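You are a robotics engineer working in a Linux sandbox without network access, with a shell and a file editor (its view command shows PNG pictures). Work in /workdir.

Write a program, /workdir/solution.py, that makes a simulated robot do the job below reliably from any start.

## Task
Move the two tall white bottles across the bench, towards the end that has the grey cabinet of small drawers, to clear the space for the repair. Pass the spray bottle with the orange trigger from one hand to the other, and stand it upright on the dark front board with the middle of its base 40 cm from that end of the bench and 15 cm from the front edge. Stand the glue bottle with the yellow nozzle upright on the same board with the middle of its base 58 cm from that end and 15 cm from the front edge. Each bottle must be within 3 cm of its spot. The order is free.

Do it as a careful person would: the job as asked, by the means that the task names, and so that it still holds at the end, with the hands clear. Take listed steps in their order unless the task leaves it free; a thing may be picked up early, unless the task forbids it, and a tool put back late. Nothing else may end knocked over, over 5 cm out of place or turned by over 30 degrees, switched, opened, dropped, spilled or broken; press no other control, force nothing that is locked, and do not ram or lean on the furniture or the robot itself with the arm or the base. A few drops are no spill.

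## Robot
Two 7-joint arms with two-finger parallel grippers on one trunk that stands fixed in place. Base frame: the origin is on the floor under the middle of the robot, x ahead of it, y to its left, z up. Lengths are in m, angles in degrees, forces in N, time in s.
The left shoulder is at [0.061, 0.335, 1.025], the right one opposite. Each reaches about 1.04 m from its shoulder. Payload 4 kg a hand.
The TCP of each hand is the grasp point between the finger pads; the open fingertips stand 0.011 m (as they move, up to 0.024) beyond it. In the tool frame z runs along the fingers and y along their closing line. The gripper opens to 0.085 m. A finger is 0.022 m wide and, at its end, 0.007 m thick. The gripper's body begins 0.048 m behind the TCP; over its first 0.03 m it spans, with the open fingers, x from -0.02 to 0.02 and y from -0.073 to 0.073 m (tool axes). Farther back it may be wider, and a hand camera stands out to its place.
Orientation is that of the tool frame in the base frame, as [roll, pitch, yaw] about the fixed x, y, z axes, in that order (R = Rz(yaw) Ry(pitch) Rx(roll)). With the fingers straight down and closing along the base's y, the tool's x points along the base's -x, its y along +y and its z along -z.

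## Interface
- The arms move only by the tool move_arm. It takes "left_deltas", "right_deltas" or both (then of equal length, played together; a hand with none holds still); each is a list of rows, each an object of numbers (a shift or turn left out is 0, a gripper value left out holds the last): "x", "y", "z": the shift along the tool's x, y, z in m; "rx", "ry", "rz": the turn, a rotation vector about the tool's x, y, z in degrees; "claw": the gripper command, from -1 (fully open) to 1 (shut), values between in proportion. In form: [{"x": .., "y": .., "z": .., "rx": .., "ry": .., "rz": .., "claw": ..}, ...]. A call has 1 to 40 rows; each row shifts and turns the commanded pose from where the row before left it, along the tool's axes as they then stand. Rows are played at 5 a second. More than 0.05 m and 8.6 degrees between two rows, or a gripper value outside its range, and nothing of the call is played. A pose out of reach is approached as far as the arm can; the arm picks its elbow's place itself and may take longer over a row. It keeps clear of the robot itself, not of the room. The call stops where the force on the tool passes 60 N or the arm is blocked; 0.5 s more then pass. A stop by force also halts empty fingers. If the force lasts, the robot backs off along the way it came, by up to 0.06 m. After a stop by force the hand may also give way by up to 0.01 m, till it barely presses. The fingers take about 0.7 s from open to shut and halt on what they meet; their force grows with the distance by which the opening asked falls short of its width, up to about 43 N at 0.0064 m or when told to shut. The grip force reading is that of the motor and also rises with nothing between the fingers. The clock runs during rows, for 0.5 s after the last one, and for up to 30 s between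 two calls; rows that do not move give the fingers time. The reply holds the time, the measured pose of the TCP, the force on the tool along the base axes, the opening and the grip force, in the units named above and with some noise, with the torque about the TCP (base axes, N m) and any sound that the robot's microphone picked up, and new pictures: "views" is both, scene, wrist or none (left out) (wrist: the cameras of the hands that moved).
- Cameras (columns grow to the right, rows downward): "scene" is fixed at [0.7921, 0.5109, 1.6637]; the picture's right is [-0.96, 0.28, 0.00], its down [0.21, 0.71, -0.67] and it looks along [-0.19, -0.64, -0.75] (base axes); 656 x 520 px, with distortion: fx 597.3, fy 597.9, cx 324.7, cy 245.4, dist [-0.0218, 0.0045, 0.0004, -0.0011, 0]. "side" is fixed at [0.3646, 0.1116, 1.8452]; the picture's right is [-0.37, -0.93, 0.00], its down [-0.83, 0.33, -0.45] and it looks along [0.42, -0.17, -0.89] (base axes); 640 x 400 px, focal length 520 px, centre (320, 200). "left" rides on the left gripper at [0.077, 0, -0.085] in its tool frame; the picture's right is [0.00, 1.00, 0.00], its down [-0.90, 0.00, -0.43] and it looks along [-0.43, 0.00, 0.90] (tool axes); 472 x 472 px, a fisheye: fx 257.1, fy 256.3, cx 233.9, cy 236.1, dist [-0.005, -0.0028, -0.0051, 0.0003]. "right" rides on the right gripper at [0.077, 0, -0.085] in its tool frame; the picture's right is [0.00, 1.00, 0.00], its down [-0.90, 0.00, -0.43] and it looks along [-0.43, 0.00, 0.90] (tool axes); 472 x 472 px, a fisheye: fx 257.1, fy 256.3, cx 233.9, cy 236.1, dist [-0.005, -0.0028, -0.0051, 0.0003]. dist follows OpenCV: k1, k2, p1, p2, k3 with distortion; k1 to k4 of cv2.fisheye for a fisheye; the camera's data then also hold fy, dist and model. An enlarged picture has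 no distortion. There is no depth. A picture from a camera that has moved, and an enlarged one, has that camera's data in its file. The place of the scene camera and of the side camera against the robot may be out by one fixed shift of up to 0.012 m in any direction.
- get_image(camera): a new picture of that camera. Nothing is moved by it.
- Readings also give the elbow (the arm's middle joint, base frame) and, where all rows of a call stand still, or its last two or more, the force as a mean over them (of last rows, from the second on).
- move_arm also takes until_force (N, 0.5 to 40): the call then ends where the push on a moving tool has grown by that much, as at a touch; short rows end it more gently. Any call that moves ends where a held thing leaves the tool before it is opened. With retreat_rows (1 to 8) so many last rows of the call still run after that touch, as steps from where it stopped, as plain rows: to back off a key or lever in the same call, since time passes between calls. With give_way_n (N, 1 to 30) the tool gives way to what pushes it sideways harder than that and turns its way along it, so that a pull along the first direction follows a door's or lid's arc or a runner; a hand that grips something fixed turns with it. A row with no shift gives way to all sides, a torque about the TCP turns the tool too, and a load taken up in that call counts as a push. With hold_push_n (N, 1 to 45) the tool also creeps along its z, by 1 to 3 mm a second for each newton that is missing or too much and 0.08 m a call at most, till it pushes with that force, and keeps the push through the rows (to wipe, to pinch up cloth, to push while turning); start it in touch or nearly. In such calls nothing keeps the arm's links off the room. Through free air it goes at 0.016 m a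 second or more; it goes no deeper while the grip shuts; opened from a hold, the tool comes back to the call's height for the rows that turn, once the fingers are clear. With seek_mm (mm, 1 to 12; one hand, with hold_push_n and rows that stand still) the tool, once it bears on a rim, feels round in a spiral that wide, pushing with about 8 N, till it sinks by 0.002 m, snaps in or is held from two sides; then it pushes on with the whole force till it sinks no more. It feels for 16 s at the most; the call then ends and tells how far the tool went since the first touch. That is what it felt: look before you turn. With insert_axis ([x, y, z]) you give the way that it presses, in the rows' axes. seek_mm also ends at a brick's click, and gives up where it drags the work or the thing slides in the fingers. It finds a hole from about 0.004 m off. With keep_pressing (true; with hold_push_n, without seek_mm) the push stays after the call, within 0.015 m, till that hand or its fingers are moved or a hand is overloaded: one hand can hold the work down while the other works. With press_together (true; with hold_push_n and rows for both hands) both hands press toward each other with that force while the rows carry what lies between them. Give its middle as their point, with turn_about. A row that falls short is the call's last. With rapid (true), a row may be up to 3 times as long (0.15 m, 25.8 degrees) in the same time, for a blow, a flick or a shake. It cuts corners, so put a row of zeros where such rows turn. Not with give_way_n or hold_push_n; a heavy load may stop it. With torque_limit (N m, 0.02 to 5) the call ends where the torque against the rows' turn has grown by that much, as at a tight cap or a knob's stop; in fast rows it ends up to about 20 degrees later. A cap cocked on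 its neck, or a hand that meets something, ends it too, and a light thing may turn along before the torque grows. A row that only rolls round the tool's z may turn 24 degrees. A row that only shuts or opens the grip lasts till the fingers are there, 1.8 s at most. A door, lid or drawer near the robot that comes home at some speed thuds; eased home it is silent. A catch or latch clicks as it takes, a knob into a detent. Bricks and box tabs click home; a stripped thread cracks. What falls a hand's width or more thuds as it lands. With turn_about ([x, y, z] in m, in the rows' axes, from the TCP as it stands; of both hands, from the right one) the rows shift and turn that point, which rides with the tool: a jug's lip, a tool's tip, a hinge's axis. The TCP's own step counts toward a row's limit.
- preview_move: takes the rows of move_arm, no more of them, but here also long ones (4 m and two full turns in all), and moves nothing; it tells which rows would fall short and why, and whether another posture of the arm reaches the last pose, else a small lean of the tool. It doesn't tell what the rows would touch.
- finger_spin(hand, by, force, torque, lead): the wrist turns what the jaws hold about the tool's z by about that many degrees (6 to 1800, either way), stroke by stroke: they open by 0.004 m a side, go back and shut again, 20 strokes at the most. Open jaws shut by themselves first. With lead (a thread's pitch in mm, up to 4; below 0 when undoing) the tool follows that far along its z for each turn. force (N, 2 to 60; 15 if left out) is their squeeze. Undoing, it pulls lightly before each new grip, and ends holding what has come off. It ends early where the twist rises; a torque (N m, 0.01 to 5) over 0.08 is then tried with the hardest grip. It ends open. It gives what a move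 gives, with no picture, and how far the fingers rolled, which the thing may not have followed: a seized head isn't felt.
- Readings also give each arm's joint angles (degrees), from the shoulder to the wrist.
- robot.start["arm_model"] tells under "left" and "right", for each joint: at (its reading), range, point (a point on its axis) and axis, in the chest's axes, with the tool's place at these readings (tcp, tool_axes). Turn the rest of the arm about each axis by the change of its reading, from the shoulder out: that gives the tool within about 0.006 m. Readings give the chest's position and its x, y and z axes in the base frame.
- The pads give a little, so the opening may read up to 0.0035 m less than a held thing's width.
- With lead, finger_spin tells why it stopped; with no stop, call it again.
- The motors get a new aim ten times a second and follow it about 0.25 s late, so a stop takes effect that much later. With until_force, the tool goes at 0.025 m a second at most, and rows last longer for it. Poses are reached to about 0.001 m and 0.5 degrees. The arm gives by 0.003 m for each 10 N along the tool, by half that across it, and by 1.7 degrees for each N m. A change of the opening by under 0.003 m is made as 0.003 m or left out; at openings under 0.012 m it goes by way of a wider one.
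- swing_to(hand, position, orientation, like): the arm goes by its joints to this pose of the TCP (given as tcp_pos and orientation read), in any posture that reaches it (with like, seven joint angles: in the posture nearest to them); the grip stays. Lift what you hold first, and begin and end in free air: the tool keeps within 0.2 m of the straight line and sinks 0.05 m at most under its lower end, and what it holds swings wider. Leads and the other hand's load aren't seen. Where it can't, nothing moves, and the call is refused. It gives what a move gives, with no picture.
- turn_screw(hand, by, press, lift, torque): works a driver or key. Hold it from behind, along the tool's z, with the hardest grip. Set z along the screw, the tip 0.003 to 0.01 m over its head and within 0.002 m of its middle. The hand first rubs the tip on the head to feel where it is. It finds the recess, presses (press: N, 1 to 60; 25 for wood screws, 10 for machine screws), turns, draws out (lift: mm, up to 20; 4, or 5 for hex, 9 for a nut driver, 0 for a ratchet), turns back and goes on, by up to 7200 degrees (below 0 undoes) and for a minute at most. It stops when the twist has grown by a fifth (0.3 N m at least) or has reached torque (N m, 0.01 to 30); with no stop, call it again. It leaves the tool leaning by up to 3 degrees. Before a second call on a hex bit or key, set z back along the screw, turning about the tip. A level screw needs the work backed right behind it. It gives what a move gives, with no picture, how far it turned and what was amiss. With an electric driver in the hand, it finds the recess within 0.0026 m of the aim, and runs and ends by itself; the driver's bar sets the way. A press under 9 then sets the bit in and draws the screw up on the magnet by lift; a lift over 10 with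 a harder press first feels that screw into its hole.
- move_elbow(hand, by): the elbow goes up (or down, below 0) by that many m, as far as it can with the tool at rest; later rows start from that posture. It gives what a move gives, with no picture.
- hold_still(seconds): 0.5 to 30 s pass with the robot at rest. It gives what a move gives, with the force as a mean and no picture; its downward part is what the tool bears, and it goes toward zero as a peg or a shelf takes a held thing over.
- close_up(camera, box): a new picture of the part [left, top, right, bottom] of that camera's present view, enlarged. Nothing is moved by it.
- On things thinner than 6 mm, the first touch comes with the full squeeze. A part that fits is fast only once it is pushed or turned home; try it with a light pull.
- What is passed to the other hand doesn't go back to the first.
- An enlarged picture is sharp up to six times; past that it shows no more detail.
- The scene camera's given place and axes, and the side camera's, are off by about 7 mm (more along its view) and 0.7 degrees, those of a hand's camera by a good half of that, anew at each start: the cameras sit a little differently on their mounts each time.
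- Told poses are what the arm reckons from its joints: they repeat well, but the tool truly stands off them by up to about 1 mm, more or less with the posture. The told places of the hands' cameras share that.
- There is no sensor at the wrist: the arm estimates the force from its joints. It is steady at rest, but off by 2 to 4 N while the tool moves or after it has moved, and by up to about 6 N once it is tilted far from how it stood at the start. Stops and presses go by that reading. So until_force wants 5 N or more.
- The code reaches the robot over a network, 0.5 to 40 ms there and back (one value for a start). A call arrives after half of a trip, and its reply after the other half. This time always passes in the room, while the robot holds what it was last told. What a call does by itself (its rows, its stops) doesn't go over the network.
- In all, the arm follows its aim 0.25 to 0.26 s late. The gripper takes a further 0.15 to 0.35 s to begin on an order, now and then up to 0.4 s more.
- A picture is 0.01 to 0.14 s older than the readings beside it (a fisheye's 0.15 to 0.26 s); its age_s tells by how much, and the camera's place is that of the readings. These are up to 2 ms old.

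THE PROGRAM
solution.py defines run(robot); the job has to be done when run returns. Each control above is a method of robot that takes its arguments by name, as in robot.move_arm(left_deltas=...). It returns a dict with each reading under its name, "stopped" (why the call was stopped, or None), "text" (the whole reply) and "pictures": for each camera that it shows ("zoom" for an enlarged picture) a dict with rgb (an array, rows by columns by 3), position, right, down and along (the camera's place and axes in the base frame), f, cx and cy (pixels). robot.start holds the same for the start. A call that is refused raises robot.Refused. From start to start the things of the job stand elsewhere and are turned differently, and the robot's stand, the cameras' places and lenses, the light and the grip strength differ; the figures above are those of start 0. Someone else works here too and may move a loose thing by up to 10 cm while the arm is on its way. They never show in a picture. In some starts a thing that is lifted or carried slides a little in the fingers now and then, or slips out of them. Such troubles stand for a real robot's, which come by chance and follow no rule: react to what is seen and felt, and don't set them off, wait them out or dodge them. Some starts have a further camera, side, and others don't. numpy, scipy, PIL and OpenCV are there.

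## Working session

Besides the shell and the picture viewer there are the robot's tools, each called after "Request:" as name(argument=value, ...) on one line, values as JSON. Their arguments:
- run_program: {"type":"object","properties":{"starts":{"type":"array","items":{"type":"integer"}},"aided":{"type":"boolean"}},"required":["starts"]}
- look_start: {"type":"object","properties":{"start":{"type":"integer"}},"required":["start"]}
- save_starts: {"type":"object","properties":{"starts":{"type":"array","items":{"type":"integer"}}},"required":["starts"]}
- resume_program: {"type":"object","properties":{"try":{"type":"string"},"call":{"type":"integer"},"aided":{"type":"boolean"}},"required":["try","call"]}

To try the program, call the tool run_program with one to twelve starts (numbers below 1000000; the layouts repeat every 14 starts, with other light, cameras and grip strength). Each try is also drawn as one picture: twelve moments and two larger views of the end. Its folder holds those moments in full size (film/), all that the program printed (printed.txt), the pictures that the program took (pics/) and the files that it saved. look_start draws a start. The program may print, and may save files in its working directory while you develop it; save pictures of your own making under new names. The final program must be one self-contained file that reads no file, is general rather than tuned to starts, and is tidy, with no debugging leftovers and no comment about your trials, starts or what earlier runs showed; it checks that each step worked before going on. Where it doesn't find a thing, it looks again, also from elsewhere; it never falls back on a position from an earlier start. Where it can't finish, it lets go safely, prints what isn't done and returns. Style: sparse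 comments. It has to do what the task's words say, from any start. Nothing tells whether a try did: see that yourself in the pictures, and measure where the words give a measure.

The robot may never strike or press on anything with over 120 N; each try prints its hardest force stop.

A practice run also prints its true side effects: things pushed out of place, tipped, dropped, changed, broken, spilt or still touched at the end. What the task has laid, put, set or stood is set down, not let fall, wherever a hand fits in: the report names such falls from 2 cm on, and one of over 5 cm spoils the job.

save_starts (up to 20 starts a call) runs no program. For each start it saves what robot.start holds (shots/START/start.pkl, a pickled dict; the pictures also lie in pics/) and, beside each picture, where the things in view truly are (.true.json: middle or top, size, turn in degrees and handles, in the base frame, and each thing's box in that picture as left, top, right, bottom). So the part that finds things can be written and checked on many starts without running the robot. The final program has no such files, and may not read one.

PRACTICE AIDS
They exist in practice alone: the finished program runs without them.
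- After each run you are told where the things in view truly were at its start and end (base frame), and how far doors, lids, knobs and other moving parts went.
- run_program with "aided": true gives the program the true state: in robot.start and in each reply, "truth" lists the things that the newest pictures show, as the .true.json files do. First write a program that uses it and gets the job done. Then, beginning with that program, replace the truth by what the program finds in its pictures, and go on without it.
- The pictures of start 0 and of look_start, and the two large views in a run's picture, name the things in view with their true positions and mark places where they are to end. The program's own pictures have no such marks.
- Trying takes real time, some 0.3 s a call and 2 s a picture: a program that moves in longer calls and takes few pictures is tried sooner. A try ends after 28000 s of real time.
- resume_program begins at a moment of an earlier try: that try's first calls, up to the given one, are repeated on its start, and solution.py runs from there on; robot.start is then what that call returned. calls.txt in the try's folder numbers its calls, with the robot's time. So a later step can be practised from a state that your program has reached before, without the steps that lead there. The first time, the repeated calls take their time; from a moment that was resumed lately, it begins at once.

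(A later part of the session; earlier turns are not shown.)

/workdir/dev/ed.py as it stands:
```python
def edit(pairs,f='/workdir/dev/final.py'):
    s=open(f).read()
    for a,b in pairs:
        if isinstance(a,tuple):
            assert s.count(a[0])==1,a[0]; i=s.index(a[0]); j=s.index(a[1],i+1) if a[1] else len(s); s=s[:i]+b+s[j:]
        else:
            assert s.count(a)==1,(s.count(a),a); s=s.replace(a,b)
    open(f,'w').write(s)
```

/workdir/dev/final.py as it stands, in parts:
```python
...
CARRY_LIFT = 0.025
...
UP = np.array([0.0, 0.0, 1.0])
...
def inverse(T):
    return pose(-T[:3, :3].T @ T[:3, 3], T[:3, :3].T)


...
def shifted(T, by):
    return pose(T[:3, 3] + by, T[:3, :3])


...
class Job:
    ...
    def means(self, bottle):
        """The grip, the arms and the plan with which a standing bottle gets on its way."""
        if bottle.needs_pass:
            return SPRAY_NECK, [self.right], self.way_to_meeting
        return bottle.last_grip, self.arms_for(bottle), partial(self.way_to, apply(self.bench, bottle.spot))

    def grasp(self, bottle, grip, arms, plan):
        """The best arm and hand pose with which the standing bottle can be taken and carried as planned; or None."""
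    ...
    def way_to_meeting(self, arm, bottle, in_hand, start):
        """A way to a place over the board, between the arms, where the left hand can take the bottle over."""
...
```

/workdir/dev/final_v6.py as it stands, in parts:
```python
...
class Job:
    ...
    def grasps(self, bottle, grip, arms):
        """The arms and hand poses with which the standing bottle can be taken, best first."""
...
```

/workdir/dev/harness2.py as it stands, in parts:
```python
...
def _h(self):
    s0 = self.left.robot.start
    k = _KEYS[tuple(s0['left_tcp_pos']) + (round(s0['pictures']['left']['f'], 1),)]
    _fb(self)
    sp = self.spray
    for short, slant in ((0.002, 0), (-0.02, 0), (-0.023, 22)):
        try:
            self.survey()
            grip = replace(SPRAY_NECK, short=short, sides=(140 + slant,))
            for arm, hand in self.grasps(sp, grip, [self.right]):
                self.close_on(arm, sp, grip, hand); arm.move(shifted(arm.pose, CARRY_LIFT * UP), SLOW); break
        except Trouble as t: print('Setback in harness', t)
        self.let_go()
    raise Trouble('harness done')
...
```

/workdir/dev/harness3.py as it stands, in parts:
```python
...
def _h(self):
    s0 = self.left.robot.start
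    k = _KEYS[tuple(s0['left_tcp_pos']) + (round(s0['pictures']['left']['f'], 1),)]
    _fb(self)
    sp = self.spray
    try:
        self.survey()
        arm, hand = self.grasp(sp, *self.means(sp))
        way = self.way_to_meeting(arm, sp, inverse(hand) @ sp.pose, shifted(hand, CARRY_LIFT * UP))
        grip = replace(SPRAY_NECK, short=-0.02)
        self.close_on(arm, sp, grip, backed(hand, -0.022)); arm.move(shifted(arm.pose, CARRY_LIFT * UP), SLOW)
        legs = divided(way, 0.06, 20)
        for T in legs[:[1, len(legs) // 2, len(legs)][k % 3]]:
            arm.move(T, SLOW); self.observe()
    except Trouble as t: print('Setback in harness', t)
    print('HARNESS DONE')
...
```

```bash
cd /workdir/dev && grep -n "grasps\|make_handier" harness*.py wrap.py final.py | cut -c1-200; sed -i "s/'make_handier', /'free', 'straighten', 'shift', /" wrap.py && python - <<'EOF'
from ed import edit
edit([(("        for arm, hand in self.grasps(sp","        grip = replace("),
"""        arm, hand = self.grasp(sp, *self.means(sp))
        way = self.way_to_meeting(arm, sp, inverse(hand) @ sp.pose, shifted(hand, CARRY_LIFT * UP))
""")],'/workdir/dev/harness3.py')
EOF
cat final.py wrap.py harness3.py > ../solution.py && python -m py_compile ../solution.py && tail -n +2 harness.py
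```

```text
harness.py:22:                print('H', self.make_handier(sp)); n += 1
harness.py:26:        gl.handy_yaw = gl.yaw + 60; print('H', self.make_handier(gl)); self.survey(); gl.handy_yaw = 35
harness2.py:13:            for arm, hand in self.grasps(sp, grip, [self.right]):
harness3.py:11:        for arm, hand in self.grasps(sp, SPRAY_NECK, [self.right]):
wrap.py:50:for _n in ('find_bench', 'survey', 'make_handier', 'fetch', 'close_on', 'carry', 'pass_over', 'set_down', 'let_go'): _trace(_n)
_fb = Job.find_bench
def _h(self):
    s0 = self.left.robot.start
    k = _KEYS[tuple(s0['left_tcp_pos']) + (round(s0['pictures']['left']['f'], 1),)]
    _fb(self); self.survey()
    sp, gl = self.bottles
    def fake(b, by, count):
        b.pose = shifted(b.pose, by); n = [count]; loc = b.locate
        def l(*a):
            n[0] -= 1
            if n[0] < 0: loc(*a)
        b.locate = l
    k = (k - 202) % 6
    if k in (0, 5):
        sp.handy_yaw = 30 if k == 0 else 150
        n = 0
        for _ in range(6):
            try:
                self.let_go(); self.survey()
                if n == 2: break
                print('H', self.make_handier(sp)); n += 1
            except Trouble as t: print('Setback in harness', t)
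        sp.handy_yaw = -90
    if k == 1:
        gl.handy_yaw = gl.yaw + 60; print('H', self.make_handier(gl)); self.survey(); gl.handy_yaw = 35
    if k == 2:
        place = apply(self.bench, (0.085, apply(inverse(self.bench), gl.place)[1] - 0.03, 0))
        print('H', self.fetch(gl, GLUE_BODY, self.arms, partial(self.way_to, place))); self.set_down(gl, place); self.survey()
    if k == 3:
        fake(sp, (0, -0.08, 0), 2)
        br = self.bring; done = []
        def bring(b):
            if b is gl and not done: done.append(1); fake(gl, (-0.06, 0.0, 0), 2)
            return br(b)
        self.bring = bring
    if k == 4: fake(gl, (0.09, 0.02, 0), 5)
    if k not in (3, 4):
        for b in self.bottles: b.pose, b.seen, b.seen_from = None, False, np.inf
    print('HARNESS DONE')
Job.find_bench = _h
```

Request:
run_program(starts=[209,203,215,218,221,224,227,206], aided=true)

```text
start 209: the program ran to its end; ended at 40 s after 30 calls; force stops 0; side effects: sprayer is still touched; sprayer trigger is still touched; picture: runs/029_start209/film.png
truly, at the start (base frame, m): spray bottle middle [0.713, -0.306, 0.985], turned -90.0 degrees; bench front board top [0.68, -0.29, 0.85], turned -90.0 degrees; glue bottle middle [0.679, -0.039, 0.937], turned -26.0 degrees
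truly, at the end (base frame, m): spray bottle middle [0.718, -0.303, 1.01], turned -123.0 degrees; bench front board top [0.68, -0.29, 0.85], turned -90.0 degrees; glue bottle middle [0.679, -0.039, 0.937], turned -26.0 degrees; spray bottle trigger middle [0.737, -0.273, 1.1], turned to -0.0 degrees (shut 0.0, open 20.0); corroded battery plug middle [0.907, -0.2, 0.887], turned 63.0 degrees; old battery lead middle [0.925, -0.224, 0.89]; old board plug middle [0.939, -0.23, 0.887], turned -110.0 degrees; left stick yoke middle [0.954, -0.341, 0.894], turned to 0.4 degrees (shut -28.0, open 28.0); radio transmitter middle [0.988, -0.291, 0.904], turned -110.0 degrees; corroded charge port middle [0.952, -0.189, 0.887], turned -110.0 degrees; left control stick middle [0.962, -0.344, 0.863], turned to 0.0 degrees (shut 0.0, open 28.0); yellow toggle switch middle [1.003, -0.386, 0.935], turned to 14.0 degrees (shut -14.0, open 14.0); right stick yoke middle [0.992, -0.236, 0.894], turned to 0.4 degrees (shut -28.0, open 28.0); right control stick middle [1.001, -0.239, 0.863], turned to 0.0 degrees (shut 0.0, open 28.0); toothbrush middle [0.96, -0.45, 0.858], turned -177.0 degrees; amber screwdriver middle [0.957, -0.499, 0.863], turned -172.0 degrees
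truly, parts that move: spray bottle trigger turns from 0 (shut) to 20 (open) degrees: -0 at the start, -0 to -0 on the way, -0 at the end; left stick yoke turns from -28 (shut) to 28 (open) degrees: 0.4 at the start, 0.4 to 0.4 on the way, 0.4 at the end; left control stick turns from 0 (shut) to 28 (open) degrees: 0 at the start, 0 to 0 on the way, 0 at the end; right stick yoke turns from -28 (shut) to 28 (open) degrees: 0.4 at the start, 0.4 to 0.4 on the way, 0.4 at the end; right control stick turns from 0 (shut) to 28 (open) degrees: 0 at the start, 0 to 0 on the way, 0 at the end; yellow toggle switch turns from -14 (shut) to 14 (open) degrees: 14 at the start, 14 to 14 on the way, 14 at the end
CRASH

start 203: the program ran to its end; ended at 39 s after 30 calls; force stops 0; side effects: sprayer is still touched; picture: runs/029_start203/film.png
truly, at the start (base frame, m): spray bottle middle [0.786, -0.454, 0.985], turned -90.0 degrees; bench front board top [0.73, -0.39, 0.85], turned -90.0 degrees; glue bottle middle [0.765, -0.175, 0.937], turned -86.0 degrees
truly, at the end (base frame, m): spray bottle middle [0.792, -0.45, 1.01], turned -118.0 degrees; bench front board top [0.73, -0.39, 0.85], turned -90.0 degrees; glue bottle middle [0.765, -0.175, 0.937], turned -86.0 degrees; spray bottle trigger middle [0.809, -0.417, 1.1], turned to -0.0 degrees (shut 0.0, open 20.0); left stick yoke middle [1.004, -0.441, 0.894], turned to 0.4 degrees (shut -28.0, open 28.0); old battery lead middle [0.975, -0.324, 0.89]; corroded battery plug middle [0.957, -0.3, 0.887], turned 63.0 degrees; radio transmitter middle [1.038, -0.391, 0.904], turned -110.0 degrees; yellow toggle switch middle [1.053, -0.486, 0.935], turned to 14.0 degrees (shut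 -14.0, open 14.0); left control stick middle [1.012, -0.444, 0.863], turned to 0.0 degrees (shut 0.0, open 28.0); corroded charge port middle [1.002, -0.289, 0.887], turned -110.0 degrees; right stick yoke middle [1.042, -0.336, 0.894], turned to 0.4 degrees (shut -28.0, open 28.0); aerial tip middle [1.078, -0.405, 0.92], slid to -0.0 (shut 0.0, open 0.145); toothbrush middle [1.01, -0.55, 0.858], turned -177.0 degrees; right control stick middle [1.05, -0.339, 0.863], turned to 0.0 degrees (shut 0.0, open 28.0); amber screwdriver middle [1.007, -0.599, 0.863], turned -172.0 degrees
truly, parts that move: spray bottle trigger turns from 0 (shut) to 20 (open) degrees: -0 at the start, -0 to -0 on the way, -0 at the end; left stick yoke turns from -28 (shut) to 28 (open) degrees: 0.4 at the start, 0.4 to 0.4 on the way, 0.4 at the end; left control stick turns from 0 (shut) to 28 (open) degrees: 0 at the start, 0 to 0 on the way, 0 at the end; aerial tip slides from 0 (shut) to 145 (open) mm: -0 at the start, -0 to -0 on the way, -0 at the end; right stick yoke turns from -28 (shut) to 28 (open) degrees: 0.4 at the start, 0.4 to 0.4 on the way, 0.4 at the end; right control stick turns from 0 (shut) to 28 (open) degrees: 0 at the start, 0 to 0 on the way, 0 at the end; yellow toggle switch turns from -14 (shut) to 14 (open) degrees: 14 at the start, 14 to 14 on the way, 14 at the end
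CRASH

start 215: the program ran to its end; ended at 59 s after 31 calls; force stops 0; side effects: sprayer is still touched; sprayer trigger is still touched; picture: runs/029_start215/film.png
truly, at the start (base frame, m): spray bottle middle [0.722, -0.357, 0.985], turned -90.0 degrees; bench front board top [0.73, -0.34, 0.85], turned -90.0 degrees; glue bottle middle [0.721, -0.123, 0.937], turned -122.0 degrees
truly, at the end (base frame, m): spray bottle middle [0.725, -0.353, 1.01], turned -121.0 degrees; bench front board top [0.73, -0.34, 0.85], turned -90.0 degrees; glue bottle middle [0.721, -0.123, 0.937], turned -122.0 degrees; spray bottle trigger middle [0.745, -0.322, 1.1], turned to -0.0 degrees (shut 0.0, open 20.0); corroded battery plug middle [0.957, -0.25, 0.887], turned 63.0 degrees; old battery lead middle [0.975, -0.274, 0.89]; left stick yoke middle [1.004, -0.391, 0.894], turned to 0.4 degrees (shut -28.0, open 28.0); radio transmitter middle [1.038, -0.341, 0.904], turned -110.0 degrees; corroded charge port middle [1.002, -0.239, 0.887], turned -110.0 degrees; left control stick middle [1.012, -0.394, 0.863], turned to 0.0 degrees (shut 0.0, open 28.0); yellow toggle switch middle [1.053, -0.436, 0.935], turned to 14.0 degrees (shut -14.0, open 14.0); right stick yoke middle [1.042, -0.286, 0.894], turned to 0.4 degrees (shut -28.0, open 28.0); right control stick middle [1.051, -0.289, 0.863], turned to 0.0 degrees (shut 0.0, open 28.0); toothbrush middle [1.01, -0.5, 0.858], turned -177.0 degrees; amber screwdriver middle [1.007, -0.549, 0.863], turned -172.0 degrees
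truly, parts that move: spray bottle trigger turns from 0 (shut) to 20 (open) degrees: -0 at the start, -0 to -0 on the way, -0 at the end; left stick yoke turns from -28 (shut) to 28 (open) degrees: 0.4 at the start, 0.4 to 0.4 on the way, 0.4 at the end; left control stick turns from 0 (shut) to 28 (open) degrees: 0 at the start, 0 to 0 on the way, 0 at the end; right stick yoke turns from -28 (shut) to 28 (open) degrees: 0.4 at the start, 0.4 to 0.4 on the way, 0.4 at the end; right control stick turns from 0 (shut) to 28 (open) degrees: 0 at the start, 0 to 0 on the way, 0 at the end; yellow toggle switch turns from -14 (shut) to 14 (open) degrees: 14 at the start, 14 to 14 on the way, 14 at the end
CRASH

start 218: the program ran to its end; ended at 50 s after 30 calls; force stops 0; side effects: sprayer is still touched; sprayer trigger is still touched; picture: runs/029_start218/film.png
truly, at the start (base frame, m): spray bottle middle [0.808, -0.399, 0.985], turned -90.0 degrees; bench front board top [0.73, -0.34, 0.85], turned -90.0 degrees; glue bottle middle [0.782, -0.127, 0.937], turned 88.0 degrees
truly, at the end (base frame, m): spray bottle middle [0.813, -0.394, 1.01], turned -120.0 degrees; bench front board top [0.73, -0.34, 0.85], turned -90.0 degrees; glue bottle middle [0.782, -0.127, 0.937], turned 88.0 degrees; spray bottle trigger middle [0.831, -0.363, 1.1], turned to -0.0 degrees (shut 0.0, open 20.0); left stick yoke middle [1.004, -0.391, 0.894], turned to 0.4 degrees (shut -28.0, open 28.0); corroded battery plug middle [0.957, -0.25, 0.887], turned 63.0 degrees; radio transmitter middle [1.038, -0.341, 0.904], turned -110.0 degrees; yellow toggle switch middle [1.053, -0.436, 0.935], turned to 14.0 degrees (shut -14.0, open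 14.0); left control stick middle [1.012, -0.394, 0.863], turned to 0.0 degrees (shut 0.0, open 28.0); corroded charge port middle [1.002, -0.239, 0.887], turned -110.0 degrees; right stick yoke middle [1.042, -0.286, 0.894], turned to 0.4 degrees (shut -28.0, open 28.0); toothbrush middle [1.01, -0.5, 0.858], turned -177.0 degrees; right control stick middle [1.051, -0.289, 0.863], turned to 0.0 degrees (shut 0.0, open 28.0); amber screwdriver middle [1.007, -0.549, 0.863], turned -172.0 degrees; leaked battery pack middle [1.077, -0.571, 0.864], turned -67.0 degrees; old battery pack middle [1.085, -0.601, 0.866], turned -67.0 degrees
truly, parts that move: spray bottle trigger turns from 0 (shut) to 20 (open) degrees: -0 at the start, -0 to -0 on the way, -0 at the end; left stick yoke turns from -28 (shut) to 28 (open) degrees: 0.4 at the start, 0.4 to 0.4 on the way, 0.4 at the end; left control stick turns from 0 (shut) to 28 (open) degrees: 0 at the start, 0 to 0 on the way, 0 at the end; right stick yoke turns from -28 (shut) to 28 (open) degrees: 0.4 at the start, 0.4 to 0.4 on the way, 0.4 at the end; right control stick turns from 0 (shut) to 28 (open) degrees: 0 at the start, 0 to 0 on the way, 0 at the end; yellow toggle switch turns from -14 (shut) to 14 (open) degrees: 14 at the start, 14 to 14 on the way, 14 at the end
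CRASH

start 221: the program ran to its end; ended at 41 s after 30 calls; force stops 0; side effects: sprayer is still touched; sprayer trigger is still touched; picture: runs/029_start221/film.png
truly, at the start (base frame, m): spray bottle middle [0.718, -0.248, 0.985], turned -90.0 degrees; bench front board top [0.68, -0.34, 0.85], turned -90.0 degrees; glue bottle middle [0.695, -0.11, 0.937], turned 5.0 degrees
truly, at the end (base frame, m): spray bottle middle [0.719, -0.251, 1.009], turned -142.0 degrees; bench front board top [0.68, -0.34, 0.85], turned -90.0 degrees; glue bottle middle [0.695, -0.11, 0.937], turned 5.0 degrees; spray bottle trigger middle [0.748, -0.229, 1.099], turned to -0.0 degrees (shut 0.0, open 20.0); corroded battery plug middle [0.907, -0.25, 0.887], turned 63.0 degrees; old battery lead middle [0.925, -0.274, 0.89]; old board plug middle [0.939, -0.28, 0.887], turned -110.0 degrees; corroded charge port middle [0.952, -0.239, 0.887], turned -110.0 degrees; radio transmitter middle [0.988, -0.341, 0.904], turned -110.0 degrees; right stick yoke middle [0.992, -0.286, 0.894], turned to 0.4 degrees (shut -28.0, open 28.0); left stick yoke middle [0.954, -0.391, 0.894], turned to 0.4 degrees (shut -28.0, open 28.0); right control stick middle [1.001, -0.289, 0.863], turned to 0.0 degrees (shut 0.0, open 28.0); left control stick middle [0.962, -0.394, 0.863], turned to 0.0 degrees (shut 0.0, open 28.0); aerial tip middle [1.028, -0.355, 0.92], slid to -0.0 (shut 0.0, open 0.145); transmitter back cover middle [0.878, 0.011, 0.862], turned 94.0 degrees; red toggle switch middle [1.059, -0.282, 0.935], turned to 14.0 degrees (shut -14.0, open 14.0)
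truly, parts that move: spray bottle trigger turns from 0 (shut) to 20 (open) degrees: -0 at the start, -0 to -0 on the way, -0 at the end; left stick yoke turns from -28 (shut) to 28 (open) degrees: 0.4 at the start, 0.4 to 0.4 on the way, 0.4 at the end; left control stick turns from 0 (shut) to 28 (open) degrees: 0 at the start, 0 to 0 on the way, 0 at the end; right stick yoke turns from -28 (shut) to 28 (open) degrees: 0.4 at the start, 0.4 to 0.4 on the way, 0.4 at the end; right control stick turns from 0 (shut) to 28 (open) degrees: 0 at the start, 0 to 0 on the way, 0 at the end; red toggle switch turns from -14 (shut) to 14 (open) degrees: 14 at the start, 14 to 14 on the way, 14 at the end; yellow toggle switch turns from -14 (shut) to 14 (open) degrees: 14 at the start, 14 to 14 on the way, 14 at the end; aerial tip slides from 0 (shut) to 145 (open) mm: -0 at the start, -0 to -0 on the way, -0 at the end
CRASH

start 224: the program ran to its end; ended at 40 s after 30 calls; force stops 0; side effects: sprayer is still touched; picture: runs/029_start224/film.png
truly, at the start (base frame, m): spray bottle middle [0.831, -0.32, 0.985], turned -90.0 degrees; bench front board top [0.78, -0.39, 0.85], turned -90.0 degrees; glue bottle middle [0.792, -0.18, 0.937], turned 43.0 degrees
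truly, at the end (base frame, m): spray bottle middle [0.838, -0.314, 1.009], turned -111.0 degrees; bench front board top [0.78, -0.39, 0.85], turned -90.0 degrees; glue bottle middle [0.792, -0.18, 0.937], turned 43.0 degrees; spray bottle trigger middle [0.85, -0.279, 1.099], turned to -0.0 degrees (shut 0.0, open 20.0); corroded battery plug middle [1.007, -0.3, 0.887], turned 63.0 degrees; old battery lead middle [1.025, -0.324, 0.89]; old board plug middle [1.039, -0.33, 0.887], turned -110.0 degrees; corroded charge port middle [1.052, -0.289, 0.887], turned -110.0 degrees; radio transmitter middle [1.088, -0.391, 0.904], turned -110.0 degrees; left stick yoke middle [1.054, -0.441, 0.894], turned to 0.4 degrees (shut -28.0, open 28.0); right stick yoke middle [1.092, -0.336, 0.894], turned to 0.4 degrees (shut -28.0, open 28.0); left control stick middle [1.062, -0.444, 0.863], turned to 0.0 degrees (shut 0.0, open 28.0); right control stick middle [1.1, -0.339, 0.863], turned to 0.0 degrees (shut 0.0, open 28.0); aerial tip middle [1.128, -0.405, 0.92], slid to -0.0 (shut 0.0, open 0.145); yellow toggle switch middle [1.103, -0.486, 0.935], turned to 14.0 degrees (shut -14.0, open 14.0); transmitter back cover middle [0.978, -0.039, 0.862], turned 94.0 degrees
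truly, parts that move: spray bottle trigger turns from 0 (shut) to 20 (open) degrees: -0 at the start, -0 to -0 on the way, -0 at the end; left stick yoke turns from -28 (shut) to 28 (open) degrees: 0.4 at the start, 0.4 to 0.4 on the way, 0.4 at the end; left control stick turns from 0 (shut) to 28 (open) degrees: 0 at the start, 0 to 0 on the way, 0 at the end; right stick yoke turns from -28 (shut) to 28 (open) degrees: 0.4 at the start, 0.4 to 0.4 on the way, 0.4 at the end; right control stick turns from 0 (shut) to 28 (open) degrees: 0 at the start, 0 to 0 on the way, 0 at the end; yellow toggle switch turns from -14 (shut) to 14 (open) degrees: 14 at the start, 14 to 14 on the way, 14 at the end; aerial tip slides from 0 (shut) to 145 (open) mm: -0 at the start, -0 to -0 on the way, -0 at the end
CRASH

start 227: the program ran to its end; ended at 39 s after 31 calls; force stops 0; side effects: sprayer is still touched; sprayer trigger is still touched; picture: runs/029_start227/film.png
truly, at the start (base frame, m): spray bottle middle [0.726, -0.196, 0.985], turned -90.0 degrees; bench front board top [0.73, -0.34, 0.85], turned -90.0 degrees; glue bottle middle [0.76, -0.086, 0.937], turned 148.0 degrees; spray bottle trigger middle [0.726, -0.159, 1.075], turned to -0.0 degrees (shut 0.0, open 20.0)
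truly, at the end (base frame, m): spray bottle middle [0.733, -0.19, 1.01], turned -116.0 degrees; bench front board top [0.73, -0.34, 0.85], turned -90.0 degrees; glue bottle middle [0.76, -0.086, 0.937], turned 148.0 degrees; spray bottle trigger middle [0.749, -0.157, 1.1], turned to -0.0 degrees (shut 0.0, open 20.0); corroded battery plug middle [0.957, -0.25, 0.887], turned 63.0 degrees; old battery lead middle [0.975, -0.274, 0.89]; old board plug middle [0.989, -0.28, 0.887], turned -110.0 degrees; corroded charge port middle [1.002, -0.239, 0.887], turned -110.0 degrees; transmitter back cover middle [0.928, 0.011, 0.862], turned 94.0 degrees; radio transmitter middle [1.038, -0.341, 0.904], turned -110.0 degrees; right stick yoke middle [1.042, -0.286, 0.894], turned to 0.4 degrees (shut -28.0, open 28.0); left stick yoke middle [1.004, -0.391, 0.894], turned to 0.4 degrees (shut -28.0, open 28.0); right control stick middle [1.051, -0.289, 0.863], turned to 0.0 degrees (shut 0.0, open 28.0); left control stick middle [1.012, -0.394, 0.863], turned to 0.0 degrees (shut 0.0, open 28.0); red toggle switch middle [1.109, -0.282, 0.935], turned to 14.0 degrees (shut -14.0, open 14.0); aerial tip middle [1.078, -0.355, 0.92], slid to -0.0 (shut 0.0, open 0.145)
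truly, parts that move: spray bottle trigger turns from 0 (shut) to 20 (open) degrees: -0 at the start, -0 to -0 on the way, -0 at the end; left stick yoke turns from -28 (shut) to 28 (open) degrees: 0.4 at the start, 0.4 to 0.4 on the way, 0.4 at the end; left control stick turns from 0 (shut) to 28 (open) degrees: 0 at the start, 0 to 0 on the way, 0 at the end; right stick yoke turns from -28 (shut) to 28 (open) degrees: 0.4 at the start, 0.4 to 0.4 on the way, 0.4 at the end; right control stick turns from 0 (shut) to 28 (open) degrees: 0 at the start, 0 to 0 on the way, 0 at the end; yellow toggle switch turns from -14 (shut) to 14 (open) degrees: 14 at the start, 14 to 14 on the way, 14 at the end; aerial tip slides from 0 (shut) to 145 (open) mm: -0 at the start, -0 to -0 on the way, -0 at the end; red toggle switch turns from -14 (shut) to 14 (open) degrees: 14 at the start, 14 to 14 on the way, 14 at the end
CRASH

start 206: the program ran to its end; ended at 40 s after 30 calls; force stops 0; side effects: sprayer is still touched; sprayer trigger is still touched; picture: runs/029_start206/film.png
truly, at the start (base frame, m): spray bottle middle [0.853, -0.423, 0.985], turned -90.0 degrees; bench front board top [0.78, -0.39, 0.85], turned -90.0 degrees; glue bottle middle [0.865, -0.209, 0.937], turned -71.0 degrees
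truly, at the end (base frame, m): spray bottle middle [0.859, -0.419, 1.01], turned -118.0 degrees; bench front board top [0.78, -0.39, 0.85], turned -90.0 degrees; glue bottle middle [0.865, -0.209, 0.937], turned -71.0 degrees; spray bottle trigger middle [0.875, -0.386, 1.1], turned to -0.0 degrees (shut 0.0, open 20.0); old battery lead middle [1.025, -0.324, 0.89]; corroded battery plug middle [1.007, -0.3, 0.887], turned 63.0 degrees; left stick yoke middle [1.054, -0.441, 0.894], turned to 0.4 degrees (shut -28.0, open 28.0); old board plug middle [1.039, -0.33, 0.887], turned -110.0 degrees; radio transmitter middle [1.088, -0.391, 0.904], turned -110.0 degrees; yellow toggle switch middle [1.103, -0.486, 0.935], turned to 14.0 degrees (shut -14.0, open 14.0); left control stick middle [1.062, -0.444, 0.863], turned to 0.0 degrees (shut 0.0, open 28.0); corroded charge port middle [1.052, -0.289, 0.887], turned -110.0 degrees; right stick yoke middle [1.092, -0.336, 0.894], turned to 0.4 degrees (shut -28.0, open 28.0); right control stick middle [1.1, -0.339, 0.863], turned to 0.0 degrees (shut 0.0, open 28.0); toothbrush middle [1.06, -0.551, 0.858], turned -177.0 degrees; red toggle switch middle [1.159, -0.332, 0.935], turned to 14.0 degrees (shut -14.0, open 14.0)
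truly, parts that move: spray bottle trigger turns from 0 (shut) to 20 (open) degrees: -0 at the start, -0 to -0 on the way, -0 at the end; left stick yoke turns from -28 (shut) to 28 (open) degrees: 0.4 at the start, 0.4 to 0.4 on the way, 0.4 at the end; left control stick turns from 0 (shut) to 28 (open) degrees: 0 at the start, 0 to 0 on the way, 0 at the end; right stick yoke turns from -28 (shut) to 28 (open) degrees: 0.4 at the start, 0.4 to 0.4 on the way, 0.4 at the end; right control stick turns from 0 (shut) to 28 (open) degrees: 0 at the start, 0 to 0 on the way, 0 at the end; red toggle switch turns from -14 (shut) to 14 (open) degrees: 14 at the start, 14 to 14 on the way, 14 at the end; yellow toggle switch turns from -14 (shut) to 14 (open) degrees: 14 at the start, 14 to 14 on the way, 14 at the end
CRASH
```

```bash
cd /workdir; for d in runs/029_*; do tail -1 $d/log.txt; done | sort | uniq -c; tail -12 runs/029_start209/log.txt | cut -c1-160
```

```text
      8 TypeError: object of type 'generator' has no len()
    try: _run(robot)
         ~~~~^^^^^^^
  File "solution.py", line 997, in run
    job.work()
    ~~~~~~~~^^
  File "solution.py", line 983, in work
    self.find_bench()
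    ~~~~~~~~~~~~~~~^^
  File "solution.py", line 1078, in _h
    for T in legs[:[1, len(legs) // 2, len(legs)][k % 3]]:
                       ~~~^^^^^^
TypeError: object of type 'generator' has no len()
```

```bash
cd /workdir/dev && sed -i 's/legs = divided(way, 0.06, 20)/legs = list(divided(way, 0.06, 20))/' harness3.py && grep -n "legs =" harness3.py && cat final.py wrap.py harness3.py > ../solution.py && python -m py_compile ../solution.py && echo ok
```

```text
15:        legs = list(divided(way, 0.06, 20))
ok
```

Request:
run_program(starts=[209,215,221,224], aided=true)

```text
start 209: the program ran to its end; ended at 208 s after 210 calls; force stops 0; side effects: none; picture: runs/030_start209/film.png
truly, at the start (base frame, m): spray bottle middle [0.713, -0.306, 0.985], turned -90.0 degrees; bench front board top [0.68, -0.29, 0.85], turned -90.0 degrees; glue bottle middle [0.679, -0.039, 0.937], turned -26.0 degrees
truly, at the end (base frame, m): spray bottle middle [0.691, 0.331, 0.985], turned -56.0 degrees; bench front board top [0.68, -0.29, 0.85], turned -90.0 degrees; glue bottle middle [0.689, 0.151, 0.937], turned -38.0 degrees; spray bottle trigger middle [0.671, 0.361, 1.075], turned to -0.0 degrees (shut 0.0, open 20.0); pliers middle [0.882, 0.402, 0.858], turned 10.0 degrees
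truly, parts that move: spray bottle trigger turns from 0 (shut) to 20 (open) degrees: -0 at the start, -0 to -0 on the way, -0 at the end; left stick yoke turns from -28 (shut) to 28 (open) degrees: 0.4 at the start, 0.4 to 0.4 on the way, 0.4 at the end; left control stick turns from 0 (shut) to 28 (open) degrees: 0 at the start, 0 to 0 on the way, 0 at the end; right stick yoke turns from -28 (shut) to 28 (open) degrees: 0.4 at the start, 0.4 to 0.4 on the way, 0.4 at the end; right control stick turns from 0 (shut) to 28 (open) degrees: 0 at the start, 0 to 0 on the way, 0 at the end; yellow toggle switch turns from -14 (shut) to 14 (open) degrees: 14 at the start, 14 to 14 on the way, 14 at the end

start 215: the program ran to its end; ended at 283 s after 279 calls; force stops 0; side effects: none; picture: runs/030_start215/film.png
truly, at the start (base frame, m): spray bottle middle [0.722, -0.357, 0.985], turned -90.0 degrees; bench front board top [0.73, -0.34, 0.85], turned -90.0 degrees; glue bottle middle [0.721, -0.123, 0.937], turned -122.0 degrees
truly, at the end (base frame, m): spray bottle middle [0.741, 0.282, 0.985], turned -57.0 degrees; bench front board top [0.73, -0.34, 0.85], turned -90.0 degrees; glue bottle middle [0.737, 0.099, 0.937], turned -146.0 degrees; spray bottle trigger middle [0.721, 0.312, 1.075], turned to -0.0 degrees (shut 0.0, open 20.0)
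truly, parts that move: spray bottle trigger turns from 0 (shut) to 20 (open) degrees: -0 at the start, -0 to -0 on the way, -0 at the end; left stick yoke turns from -28 (shut) to 28 (open) degrees: 0.4 at the start, 0.4 to 0.4 on the way, 0.4 at the end; left control stick turns from 0 (shut) to 28 (open) degrees: 0 at the start, 0 to 0 on the way, 0 at the end; right stick yoke turns from -28 (shut) to 28 (open) degrees: 0.4 at the start, 0.4 to 0.4 on the way, 0.4 at the end; right control stick turns from 0 (shut) to 28 (open) degrees: 0 at the start, 0 to 0 on the way, 0 at the end; yellow toggle switch turns from -14 (shut) to 14 (open) degrees: 14 at the start, 14 to 14 on the way, 14 at the end; red toggle switch turns from -14 (shut) to 14 (open) degrees: 14 at the start, 14 to 14 on the way, 14 at the end

start 221: the program ran to its end; ended at 215 s after 200 calls; force stops 0; side effects: none; picture: runs/030_start221/film.png
truly, at the start (base frame, m): spray bottle middle [0.718, -0.248, 0.985], turned -90.0 degrees; bench front board top [0.68, -0.34, 0.85], turned -90.0 degrees; glue bottle middle [0.695, -0.11, 0.937], turned 5.0 degrees
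truly, at the end (base frame, m): spray bottle middle [0.691, 0.282, 0.985], turned -55.0 degrees; bench front board top [0.68, -0.34, 0.85], turned -90.0 degrees; glue bottle middle [0.69, 0.098, 0.937], turned 38.0 degrees; spray bottle trigger middle [0.67, 0.312, 1.075], turned to -0.0 degrees (shut 0.0, open 20.0); pliers middle [0.882, 0.352, 0.858], turned 10.0 degrees
truly, parts that move: spray bottle trigger turns from 0 (shut) to 20 (open) degrees: -0 at the start, -0 to -0 on the way, -0 at the end; left stick yoke turns from -28 (shut) to 28 (open) degrees: 0.4 at the start, 0.4 to 0.4 on the way, 0.4 at the end; left control stick turns from 0 (shut) to 28 (open) degrees: 0 at the start, 0 to 0 on the way, 0 at the end; right stick yoke turns from -28 (shut) to 28 (open) degrees: 0.4 at the start, 0.4 to 0.4 on the way, 0.4 at the end; right control stick turns from 0 (shut) to 28 (open) degrees: 0 at the start, 0 to 0 on the way, 0 at the end; red toggle switch turns from -14 (shut) to 14 (open) degrees: 14 at the start, 14 to 14 on the way, 14 at the end; yellow toggle switch turns from -14 (shut) to 14 (open) degrees: 14 at the start, 14 to 14 on the way, 14 at the end; aerial tip slides from 0 (shut) to 145 (open) mm: -0 at the start, -0 to -0 on the way, -0 at the end

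start 224: the program ran to its end; ended at 288 s after 303 calls; force stops 0; side effects: none; picture: runs/030_start224/film.png
truly, at the start (base frame, m): spray bottle middle [0.831, -0.32, 0.985], turned -90.0 degrees; bench front board top [0.78, -0.39, 0.85], turned -90.0 degrees; glue bottle middle [0.792, -0.18, 0.937], turned 43.0 degrees
truly, at the end (base frame, m): spray bottle middle [0.788, 0.229, 0.985], turned -55.0 degrees; bench front board top [0.78, -0.39, 0.85], turned -90.0 degrees; glue bottle middle [0.788, 0.048, 0.937], turned 35.0 degrees; spray bottle trigger middle [0.767, 0.259, 1.075], turned to -0.0 degrees (shut 0.0, open 20.0)
truly, parts that move: spray bottle trigger turns from 0 (shut) to 20 (open) degrees: -0 at the start, -0 to -0 on the way, -0 at the end; left stick yoke turns from -28 (shut) to 28 (open) degrees: 0.4 at the start, 0.4 to 0.4 on the way, 0.4 at the end; left control stick turns from 0 (shut) to 28 (open) degrees: 0 at the start, 0 to 0 on the way, 0 at the end; right stick yoke turns from -28 (shut) to 28 (open) degrees: 0.4 at the start, 0.4 to 0.4 on the way, 0.4 at the end; right control stick turns from 0 (shut) to 28 (open) degrees: 0 at the start, 0 to 0 on the way, 0 at the end; yellow toggle switch turns from -14 (shut) to 14 (open) degrees: 14 at the start, 14 to 14 on the way, 14 at the end; aerial tip slides from 0 (shut) to 145 (open) mm: -0 at the start, -0 to -0 on the way, -0 at the end; lamp knob turns from 0 (shut) to 90 (open) degrees: 90 at the start, 90 to 90 on the way, 90 at the end
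Setback: the glue bottle has slid in the right hand. | Setback: the glue bottle has slid in the right hand. | Setback: the glue bottle has slid in the right hand.
```

```bash
cd /workdir/runs && for d in 030_*; do echo $d: $(grep '^>>' $d/log.txt | sed 's/>> //; s/ bottle//; s/ *$//' | tr '\n' ';'); done; grep -n -B4 "Setback" 030_start224/log.txt | grep -v "spra " | cut -c1-200
```

```text
030_start209: find_bench;survey;close_on right spray;let_go;set_down spray;survey;fetch spray;close_on right spray;carry spray;pass_over;close_on left spray;carry spray;set_down spray;let_go;survey;fetch glue;close_on left glue;carry glue;set_down glue;let_go;survey;
030_start215: find_bench;survey;close_on right spray;let_go;set_down spray;survey;fetch spray;fetch glue;free spray;shift spray;fetch spray;fetch spray;close_on left spray;carry spray;set_down spray;let_go;survey;fetch spray;close_on right spray;carry spray;pass_over;close_on left spray;carry spray;set_down spray;let_go;survey;fetch glue;close_on right glue;carry glue;set_down glue;let_go;survey;
030_start221: find_bench;survey;close_on right spray;let_go;set_down spray;survey;fetch spray;close_on right spray;carry spray;pass_over;close_on left spray;carry spray;set_down spray;let_go;survey;fetch glue;close_on right glue;carry glue;set_down glue;let_go;survey;
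030_start224: find_bench;survey;close_on right spray;let_go;set_down spray;survey;fetch spray;close_on right spray;carry spray;pass_over;close_on left spray;carry spray;set_down spray;let_go;survey;fetch glue;close_on right glue;carry glue;let_go;set_down glue;survey;fetch glue;close_on right glue;let_go;set_down glue;survey;fetch glue;close_on right glue;carry glue;let_go;set_down glue;survey;fetch glue;close_on right glue;carry glue;set_down glue;let_go;survey;
159->> carry glue bottle 
160-185.6 R move_ [ 0.787 -0.125  0.942] 37 20 F [3.2, -3.4, 5.3] gap 0.0394 32.9 [   2   48   -1   96 -130   43  154] 
162-      OBS84 glue seen right [0.65] [ 0.773 -0.136  0.85 ] yaw 32 tilt 0.6 rel [-0.032 -0.    -0.007] ERR [ 0.  1. -1.] -5 ttilt 1 foot 0.85 0.6s
163:Setback: the glue bottle has slid in the right hand.
--
191-210.5 R move_ [ 0.772 -0.138  0.915] 37 20 F [2.7, -1.4, 2.3] gap 0.0398 34.6 [   1   50   -1  100 -132   47  157] 
192-212.3 R move_ [ 0.772 -0.137  0.94 ] 37 20 F [4.3, 0.2, 0.0] gap 0.0398 35.2 [   0   48   -2   99 -130   44  155] 
194-      OBS100 glue seen right [0.83] [ 0.775 -0.137  0.854] yaw 36 tilt 1.3 rel [-0.019  0.     0.011] ERR [ 0.  0. -1.] -1 ttilt 1 foot 0.853 0.6s
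195:Setback: the glue bottle has slid in the right hand.
--
227->> carry glue bottle 
228-240.4 R move_ [ 0.773 -0.093  0.94 ] 37 20 F [4.7, -2.2, -2.2] gap 0.0398 35.0 [   6   48   -2   99 -136   42  158] 
230-      OBS118 glue seen right [0.79] [ 0.775 -0.092  0.85 ] yaw 33 tilt 0.4 rel [-0.022 -0.     0.011] ERR [ 0.  1. -1.] -2 ttilt 0 foot 0.85 0.6s
231:Setback: the glue bottle has slid in the right hand.
```

```bash
cd /workdir/dev && sed -i 's/self.make_handier(/self.straighten(/g' harness.py && cat final.py wrap.py harness.py > ../solution.py && python -m py_compile ../solution.py && echo ok
```

```text
ok
```

Request:
run_program(starts=[214,203,216,217,218,219], aided=true)

```text
start 214: the program ran to its end; ended at 311 s after 362 calls; force stops 0; side effects: none; picture: runs/031_start214/film.png
truly, at the start (base frame, m): spray bottle middle [0.733, -0.34, 0.985], turned -90.0 degrees; bench front board top [0.73, -0.34, 0.85], turned -90.0 degrees; glue bottle middle [0.696, -0.097, 0.937], turned -137.0 degrees
truly, at the end (base frame, m): spray bottle middle [0.741, 0.281, 0.985], turned -55.0 degrees; bench front board top [0.73, -0.34, 0.85], turned -90.0 degrees; glue bottle middle [0.737, 0.097, 0.937], turned -148.0 degrees; spray bottle trigger middle [0.719, 0.31, 1.075], turned to -0.0 degrees (shut 0.0, open 20.0)
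truly, parts that move: spray bottle trigger turns from 0 (shut) to 20 (open) degrees: -0 at the start, -0 to -0 on the way, -0 at the end; right stick yoke turns from -28 (shut) to 28 (open) degrees: 0.4 at the start, 0.4 to 0.4 on the way, 0.4 at the end; right control stick turns from 0 (shut) to 28 (open) degrees: 0 at the start, 0 to 0 on the way, 0 at the end; left stick yoke turns from -28 (shut) to 28 (open) degrees: 0.4 at the start, 0.4 to 0.4 on the way, 0.4 at the end; left control stick turns from 0 (shut) to 28 (open) degrees: 0 at the start, 0 to 0 on the way, 0 at the end; yellow toggle switch turns from -14 (shut) to 14 (open) degrees: 14 at the start, 14 to 14 on the way, 14 at the end; aerial tip slides from 0 (shut) to 145 (open) mm: -0 at the start, -0 to -0 on the way, -0 at the end; red toggle switch turns from -14 (shut) to 14 (open) degrees: 14 at the start, 14 to 14 on the way, 14 at the end
Setback: the right hand did not arrive: stopped in row 4 (right hand): the held thing left the tool; the commanded pose is now the measured one.

start 203: the program ran to its end; ended at 191 s after 198 calls; force stops 0; side effects: none; picture: runs/031_start203/film.png
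truly, at the start (base frame, m): spray bottle middle [0.786, -0.454, 0.985], turned -90.0 degrees; bench front board top [0.73, -0.39, 0.85], turned -90.0 degrees; glue bottle middle [0.765, -0.175, 0.937], turned -86.0 degrees
truly, at the end (base frame, m): spray bottle middle [0.738, 0.233, 0.985], turned -54.0 degrees; bench front board top [0.73, -0.39, 0.85], turned -90.0 degrees; glue bottle middle [0.736, 0.052, 0.937], turned -35.0 degrees; spray bottle trigger middle [0.717, 0.263, 1.075], turned to -0.0 degrees (shut 0.0, open 20.0)
truly, parts that move: spray bottle trigger turns from 0 (shut) to 20 (open) degrees: -0 at the start, -0 to -0 on the way, -0 at the end; left stick yoke turns from -28 (shut) to 28 (open) degrees: 0.4 at the start, 0.4 to 0.4 on the way, 0.4 at the end; right stick yoke turns from -28 (shut) to 28 (open) degrees: 0.4 at the start, 0.4 to 0.4 on the way, 0.4 at the end; left control stick turns from 0 (shut) to 28 (open) degrees: 0 at the start, 0 to 0 on the way, 0 at the end; right control stick turns from 0 (shut) to 28 (open) degrees: 0 at the start, 0 to 0 on the way, 0 at the end; aerial tip slides from 0 (shut) to 145 (open) mm: -0 at the start, -0 to -0 on the way, -0 at the end; red toggle switch turns from -14 (shut) to 14 (open) degrees: 14 at the start, 14 to 14 on the way, 14 at the end

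start 216: the program ran to its end; ended at 58 s after 45 calls; force stops 0; side effects: none; picture: runs/031_start216/film.png
truly, at the start (base frame, m): spray bottle middle [0.712, -0.397, 0.985], turned -90.0 degrees; bench front board top [0.68, -0.34, 0.85], turned -90.0 degrees; glue bottle middle [0.708, -0.124, 0.937], turned 50.0 degrees
truly, at the end (base frame, m): spray bottle middle [0.712, -0.397, 0.985], turned -90.0 degrees; bench front board top [0.68, -0.34, 0.85], turned -90.0 degrees; glue bottle middle [0.622, -0.152, 0.937], turned 32.0 degrees; spray bottle trigger middle [0.712, -0.36, 1.075], turned to -0.0 degrees (shut 0.0, open 20.0); corroded battery plug middle [0.907, -0.25, 0.887], turned 63.0 degrees; old battery lead middle [0.925, -0.274, 0.89]; old board plug middle [0.939, -0.28, 0.887], turned -110.0 degrees; transmitter back cover middle [0.878, 0.011, 0.862], turned 94.0 degrees; corroded charge port middle [0.952, -0.239, 0.887], turned -110.0 degrees; radio transmitter middle [0.988, -0.341, 0.904], turned -110.0 degrees; pliers middle [0.882, 0.352, 0.858], turned 10.0 degrees
truly, parts that move: spray bottle trigger turns from 0 (shut) to 20 (open) degrees: -0 at the start, -0 to -0 on the way, -0 at the end; left stick yoke turns from -28 (shut) to 28 (open) degrees: 0.4 at the start, 0.4 to 0.4 on the way, 0.4 at the end; right stick yoke turns from -28 (shut) to 28 (open) degrees: 0.4 at the start, 0.4 to 0.4 on the way, 0.4 at the end; left control stick turns from 0 (shut) to 28 (open) degrees: 0 at the start, 0 to 0 on the way, 0 at the end; right control stick turns from 0 (shut) to 28 (open) degrees: 0 at the start, 0 to 0 on the way, 0 at the end; aerial tip slides from 0 (shut) to 145 (open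) mm: -0 at the start, -0 to -0 on the way, -0 at the end; red toggle switch turns from -14 (shut) to 14 (open) degrees: 14 at the start, 14 to 14 on the way, 14 at the end
Stopping: the right hand did not arrive: it fell short. | Not done: the spray bottle is not seen standing on its spot and has not been passed from hand to hand. | Not done: the glue bottle is not seen standing on its spot.

start 217: the program ran to its end; ended at 189 s after 193 calls; force stops 0; side effects: none; picture: runs/031_start217/film.png
truly, at the start (base frame, m): spray bottle middle [0.786, -0.454, 0.985], turned -90.0 degrees; bench front board top [0.73, -0.39, 0.85], turned -90.0 degrees; glue bottle middle [0.765, -0.175, 0.937], turned -86.0 degrees
truly, at the end (base frame, m): spray bottle middle [0.741, 0.228, 0.985], turned -55.0 degrees; bench front board top [0.73, -0.39, 0.85], turned -90.0 degrees; glue bottle middle [0.741, 0.048, 0.937], turned -42.0 degrees; spray bottle trigger middle [0.72, 0.258, 1.075], turned to -0.0 degrees (shut 0.0, open 20.0)
truly, parts that move: spray bottle trigger turns from 0 (shut) to 20 (open) degrees: -0 at the start, -0 to -0 on the way, -0 at the end; left stick yoke turns from -28 (shut) to 28 (open) degrees: 0.4 at the start, 0.4 to 0.4 on the way, 0.4 at the end; left control stick turns from 0 (shut) to 28 (open) degrees: 0 at the start, 0 to 0 on the way, 0 at the end; right stick yoke turns from -28 (shut) to 28 (open) degrees: 0.4 at the start, 0.4 to 0.4 on the way, 0.4 at the end; right control stick turns from 0 (shut) to 28 (open) degrees: 0 at the start, 0 to 0 on the way, 0 at the end; red toggle switch turns from -14 (shut) to 14 (open) degrees: 14 at the start, 14 to 14 on the way, 14 at the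 end; yellow toggle switch turns from -14 (shut) to 14 (open) degrees: 14 at the start, 14 to 14 on the way, 14 at the end; aerial tip slides from 0 (shut) to 145 (open) mm: -0 at the start, -0 to -0 on the way, -0 at the end
Setback: the spray bottle is not where the right hand was going. | Setback: the glue bottle is not where the right hand was going.

start 218: the program ran to its end; ended at 317 s after 228 calls; force stops 0; side effects: none; picture: runs/031_start218/film.png
truly, at the start (base frame, m): spray bottle middle [0.808, -0.399, 0.985], turned -90.0 degrees; bench front board top [0.73, -0.34, 0.85], turned -90.0 degrees; glue bottle middle [0.782, -0.127, 0.937], turned 88.0 degrees
truly, at the end (base frame, m): spray bottle middle [0.743, 0.28, 0.985], turned -55.0 degrees; bench front board top [0.73, -0.34, 0.85], turned -90.0 degrees; glue bottle middle [0.738, 0.102, 0.937], turned 146.0 degrees; spray bottle trigger middle [0.722, 0.31, 1.075], turned to -0.0 degrees (shut 0.0, open 20.0)
truly, parts that move: spray bottle trigger turns from 0 (shut) to 20 (open) degrees: -0 at the start, -0 to -0 on the way, -0 at the end; left stick yoke turns from -28 (shut) to 28 (open) degrees: 0.4 at the start, 0.4 to 0.4 on the way, 0.4 at the end; left control stick turns from 0 (shut) to 28 (open) degrees: 0 at the start, 0 to 0 on the way, 0 at the end; right stick yoke turns from -28 (shut) to 28 (open) degrees: 0.4 at the start, 0.4 to 0.4 on the way, 0.4 at the end; right control stick turns from 0 (shut) to 28 (open) degrees: 0 at the start, 0 to 0 on the way, 0 at the end; yellow toggle switch turns from -14 (shut) to 14 (open) degrees: 14 at the start, 14 to 14 on the way, 14 at the end; aerial tip slides from 0 (shut) to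 145 (open) mm: -0 at the start, -0 to -0 on the way, -0 at the end; red toggle switch turns from -14 (shut) to 14 (open) degrees: 14 at the start, 14 to 14 on the way, 14 at the end
Setback: the left hand did not arrive: stopped in row 5 (left hand): the held thing left the tool; the commanded pose is now the measured one. | Setback: the glue bottle has slid in the left hand.

start 219: the program ran to its end; ended at 365 s after 336 calls; force stops 0; side effects: none; picture: runs/031_start219/film.png
truly, at the start (base frame, m): spray bottle middle [0.755, -0.29, 0.985], turned -90.0 degrees; bench front board top [0.73, -0.29, 0.85], turned -90.0 degrees; glue bottle middle [0.745, -0.095, 0.937], turned -113.0 degrees
truly, at the end (base frame, m): spray bottle middle [0.742, 0.33, 0.985], turned -55.0 degrees; bench front board top [0.73, -0.29, 0.85], turned -90.0 degrees; glue bottle middle [0.741, 0.149, 0.937], turned -113.0 degrees; spray bottle trigger middle [0.721, 0.36, 1.075], turned to -0.0 degrees (shut 0.0, open 20.0)
truly, parts that move: spray bottle trigger turns from 0 (shut) to 20 (open) degrees: -0 at the start, -0 to -0 on the way, -0 at the end; right stick yoke turns from -28 (shut) to 28 (open) degrees: 0.4 at the start, 0.4 to 0.4 on the way, 0.4 at the end; left stick yoke turns from -28 (shut) to 28 (open) degrees: 0.4 at the start, 0.4 to 0.4 on the way, 0.4 at the end; left control stick turns from 0 (shut) to 28 (open) degrees: 0 at the start, 0 to 0 on the way, 0 at the end; right control stick turns from 0 (shut) to 28 (open) degrees: 0 at the start, 0 to 0 on the way, 0 at the end; yellow toggle switch turns from -14 (shut) to 14 (open) degrees: 14 at the start, 14 to 14 on the way, 14 at the end; aerial tip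 slides from 0 (shut) to 145 (open) mm: -0 at the start, -0 to -0 on the way, -0 at the end
Setback: the right hand did not arrive: it fell short.
```

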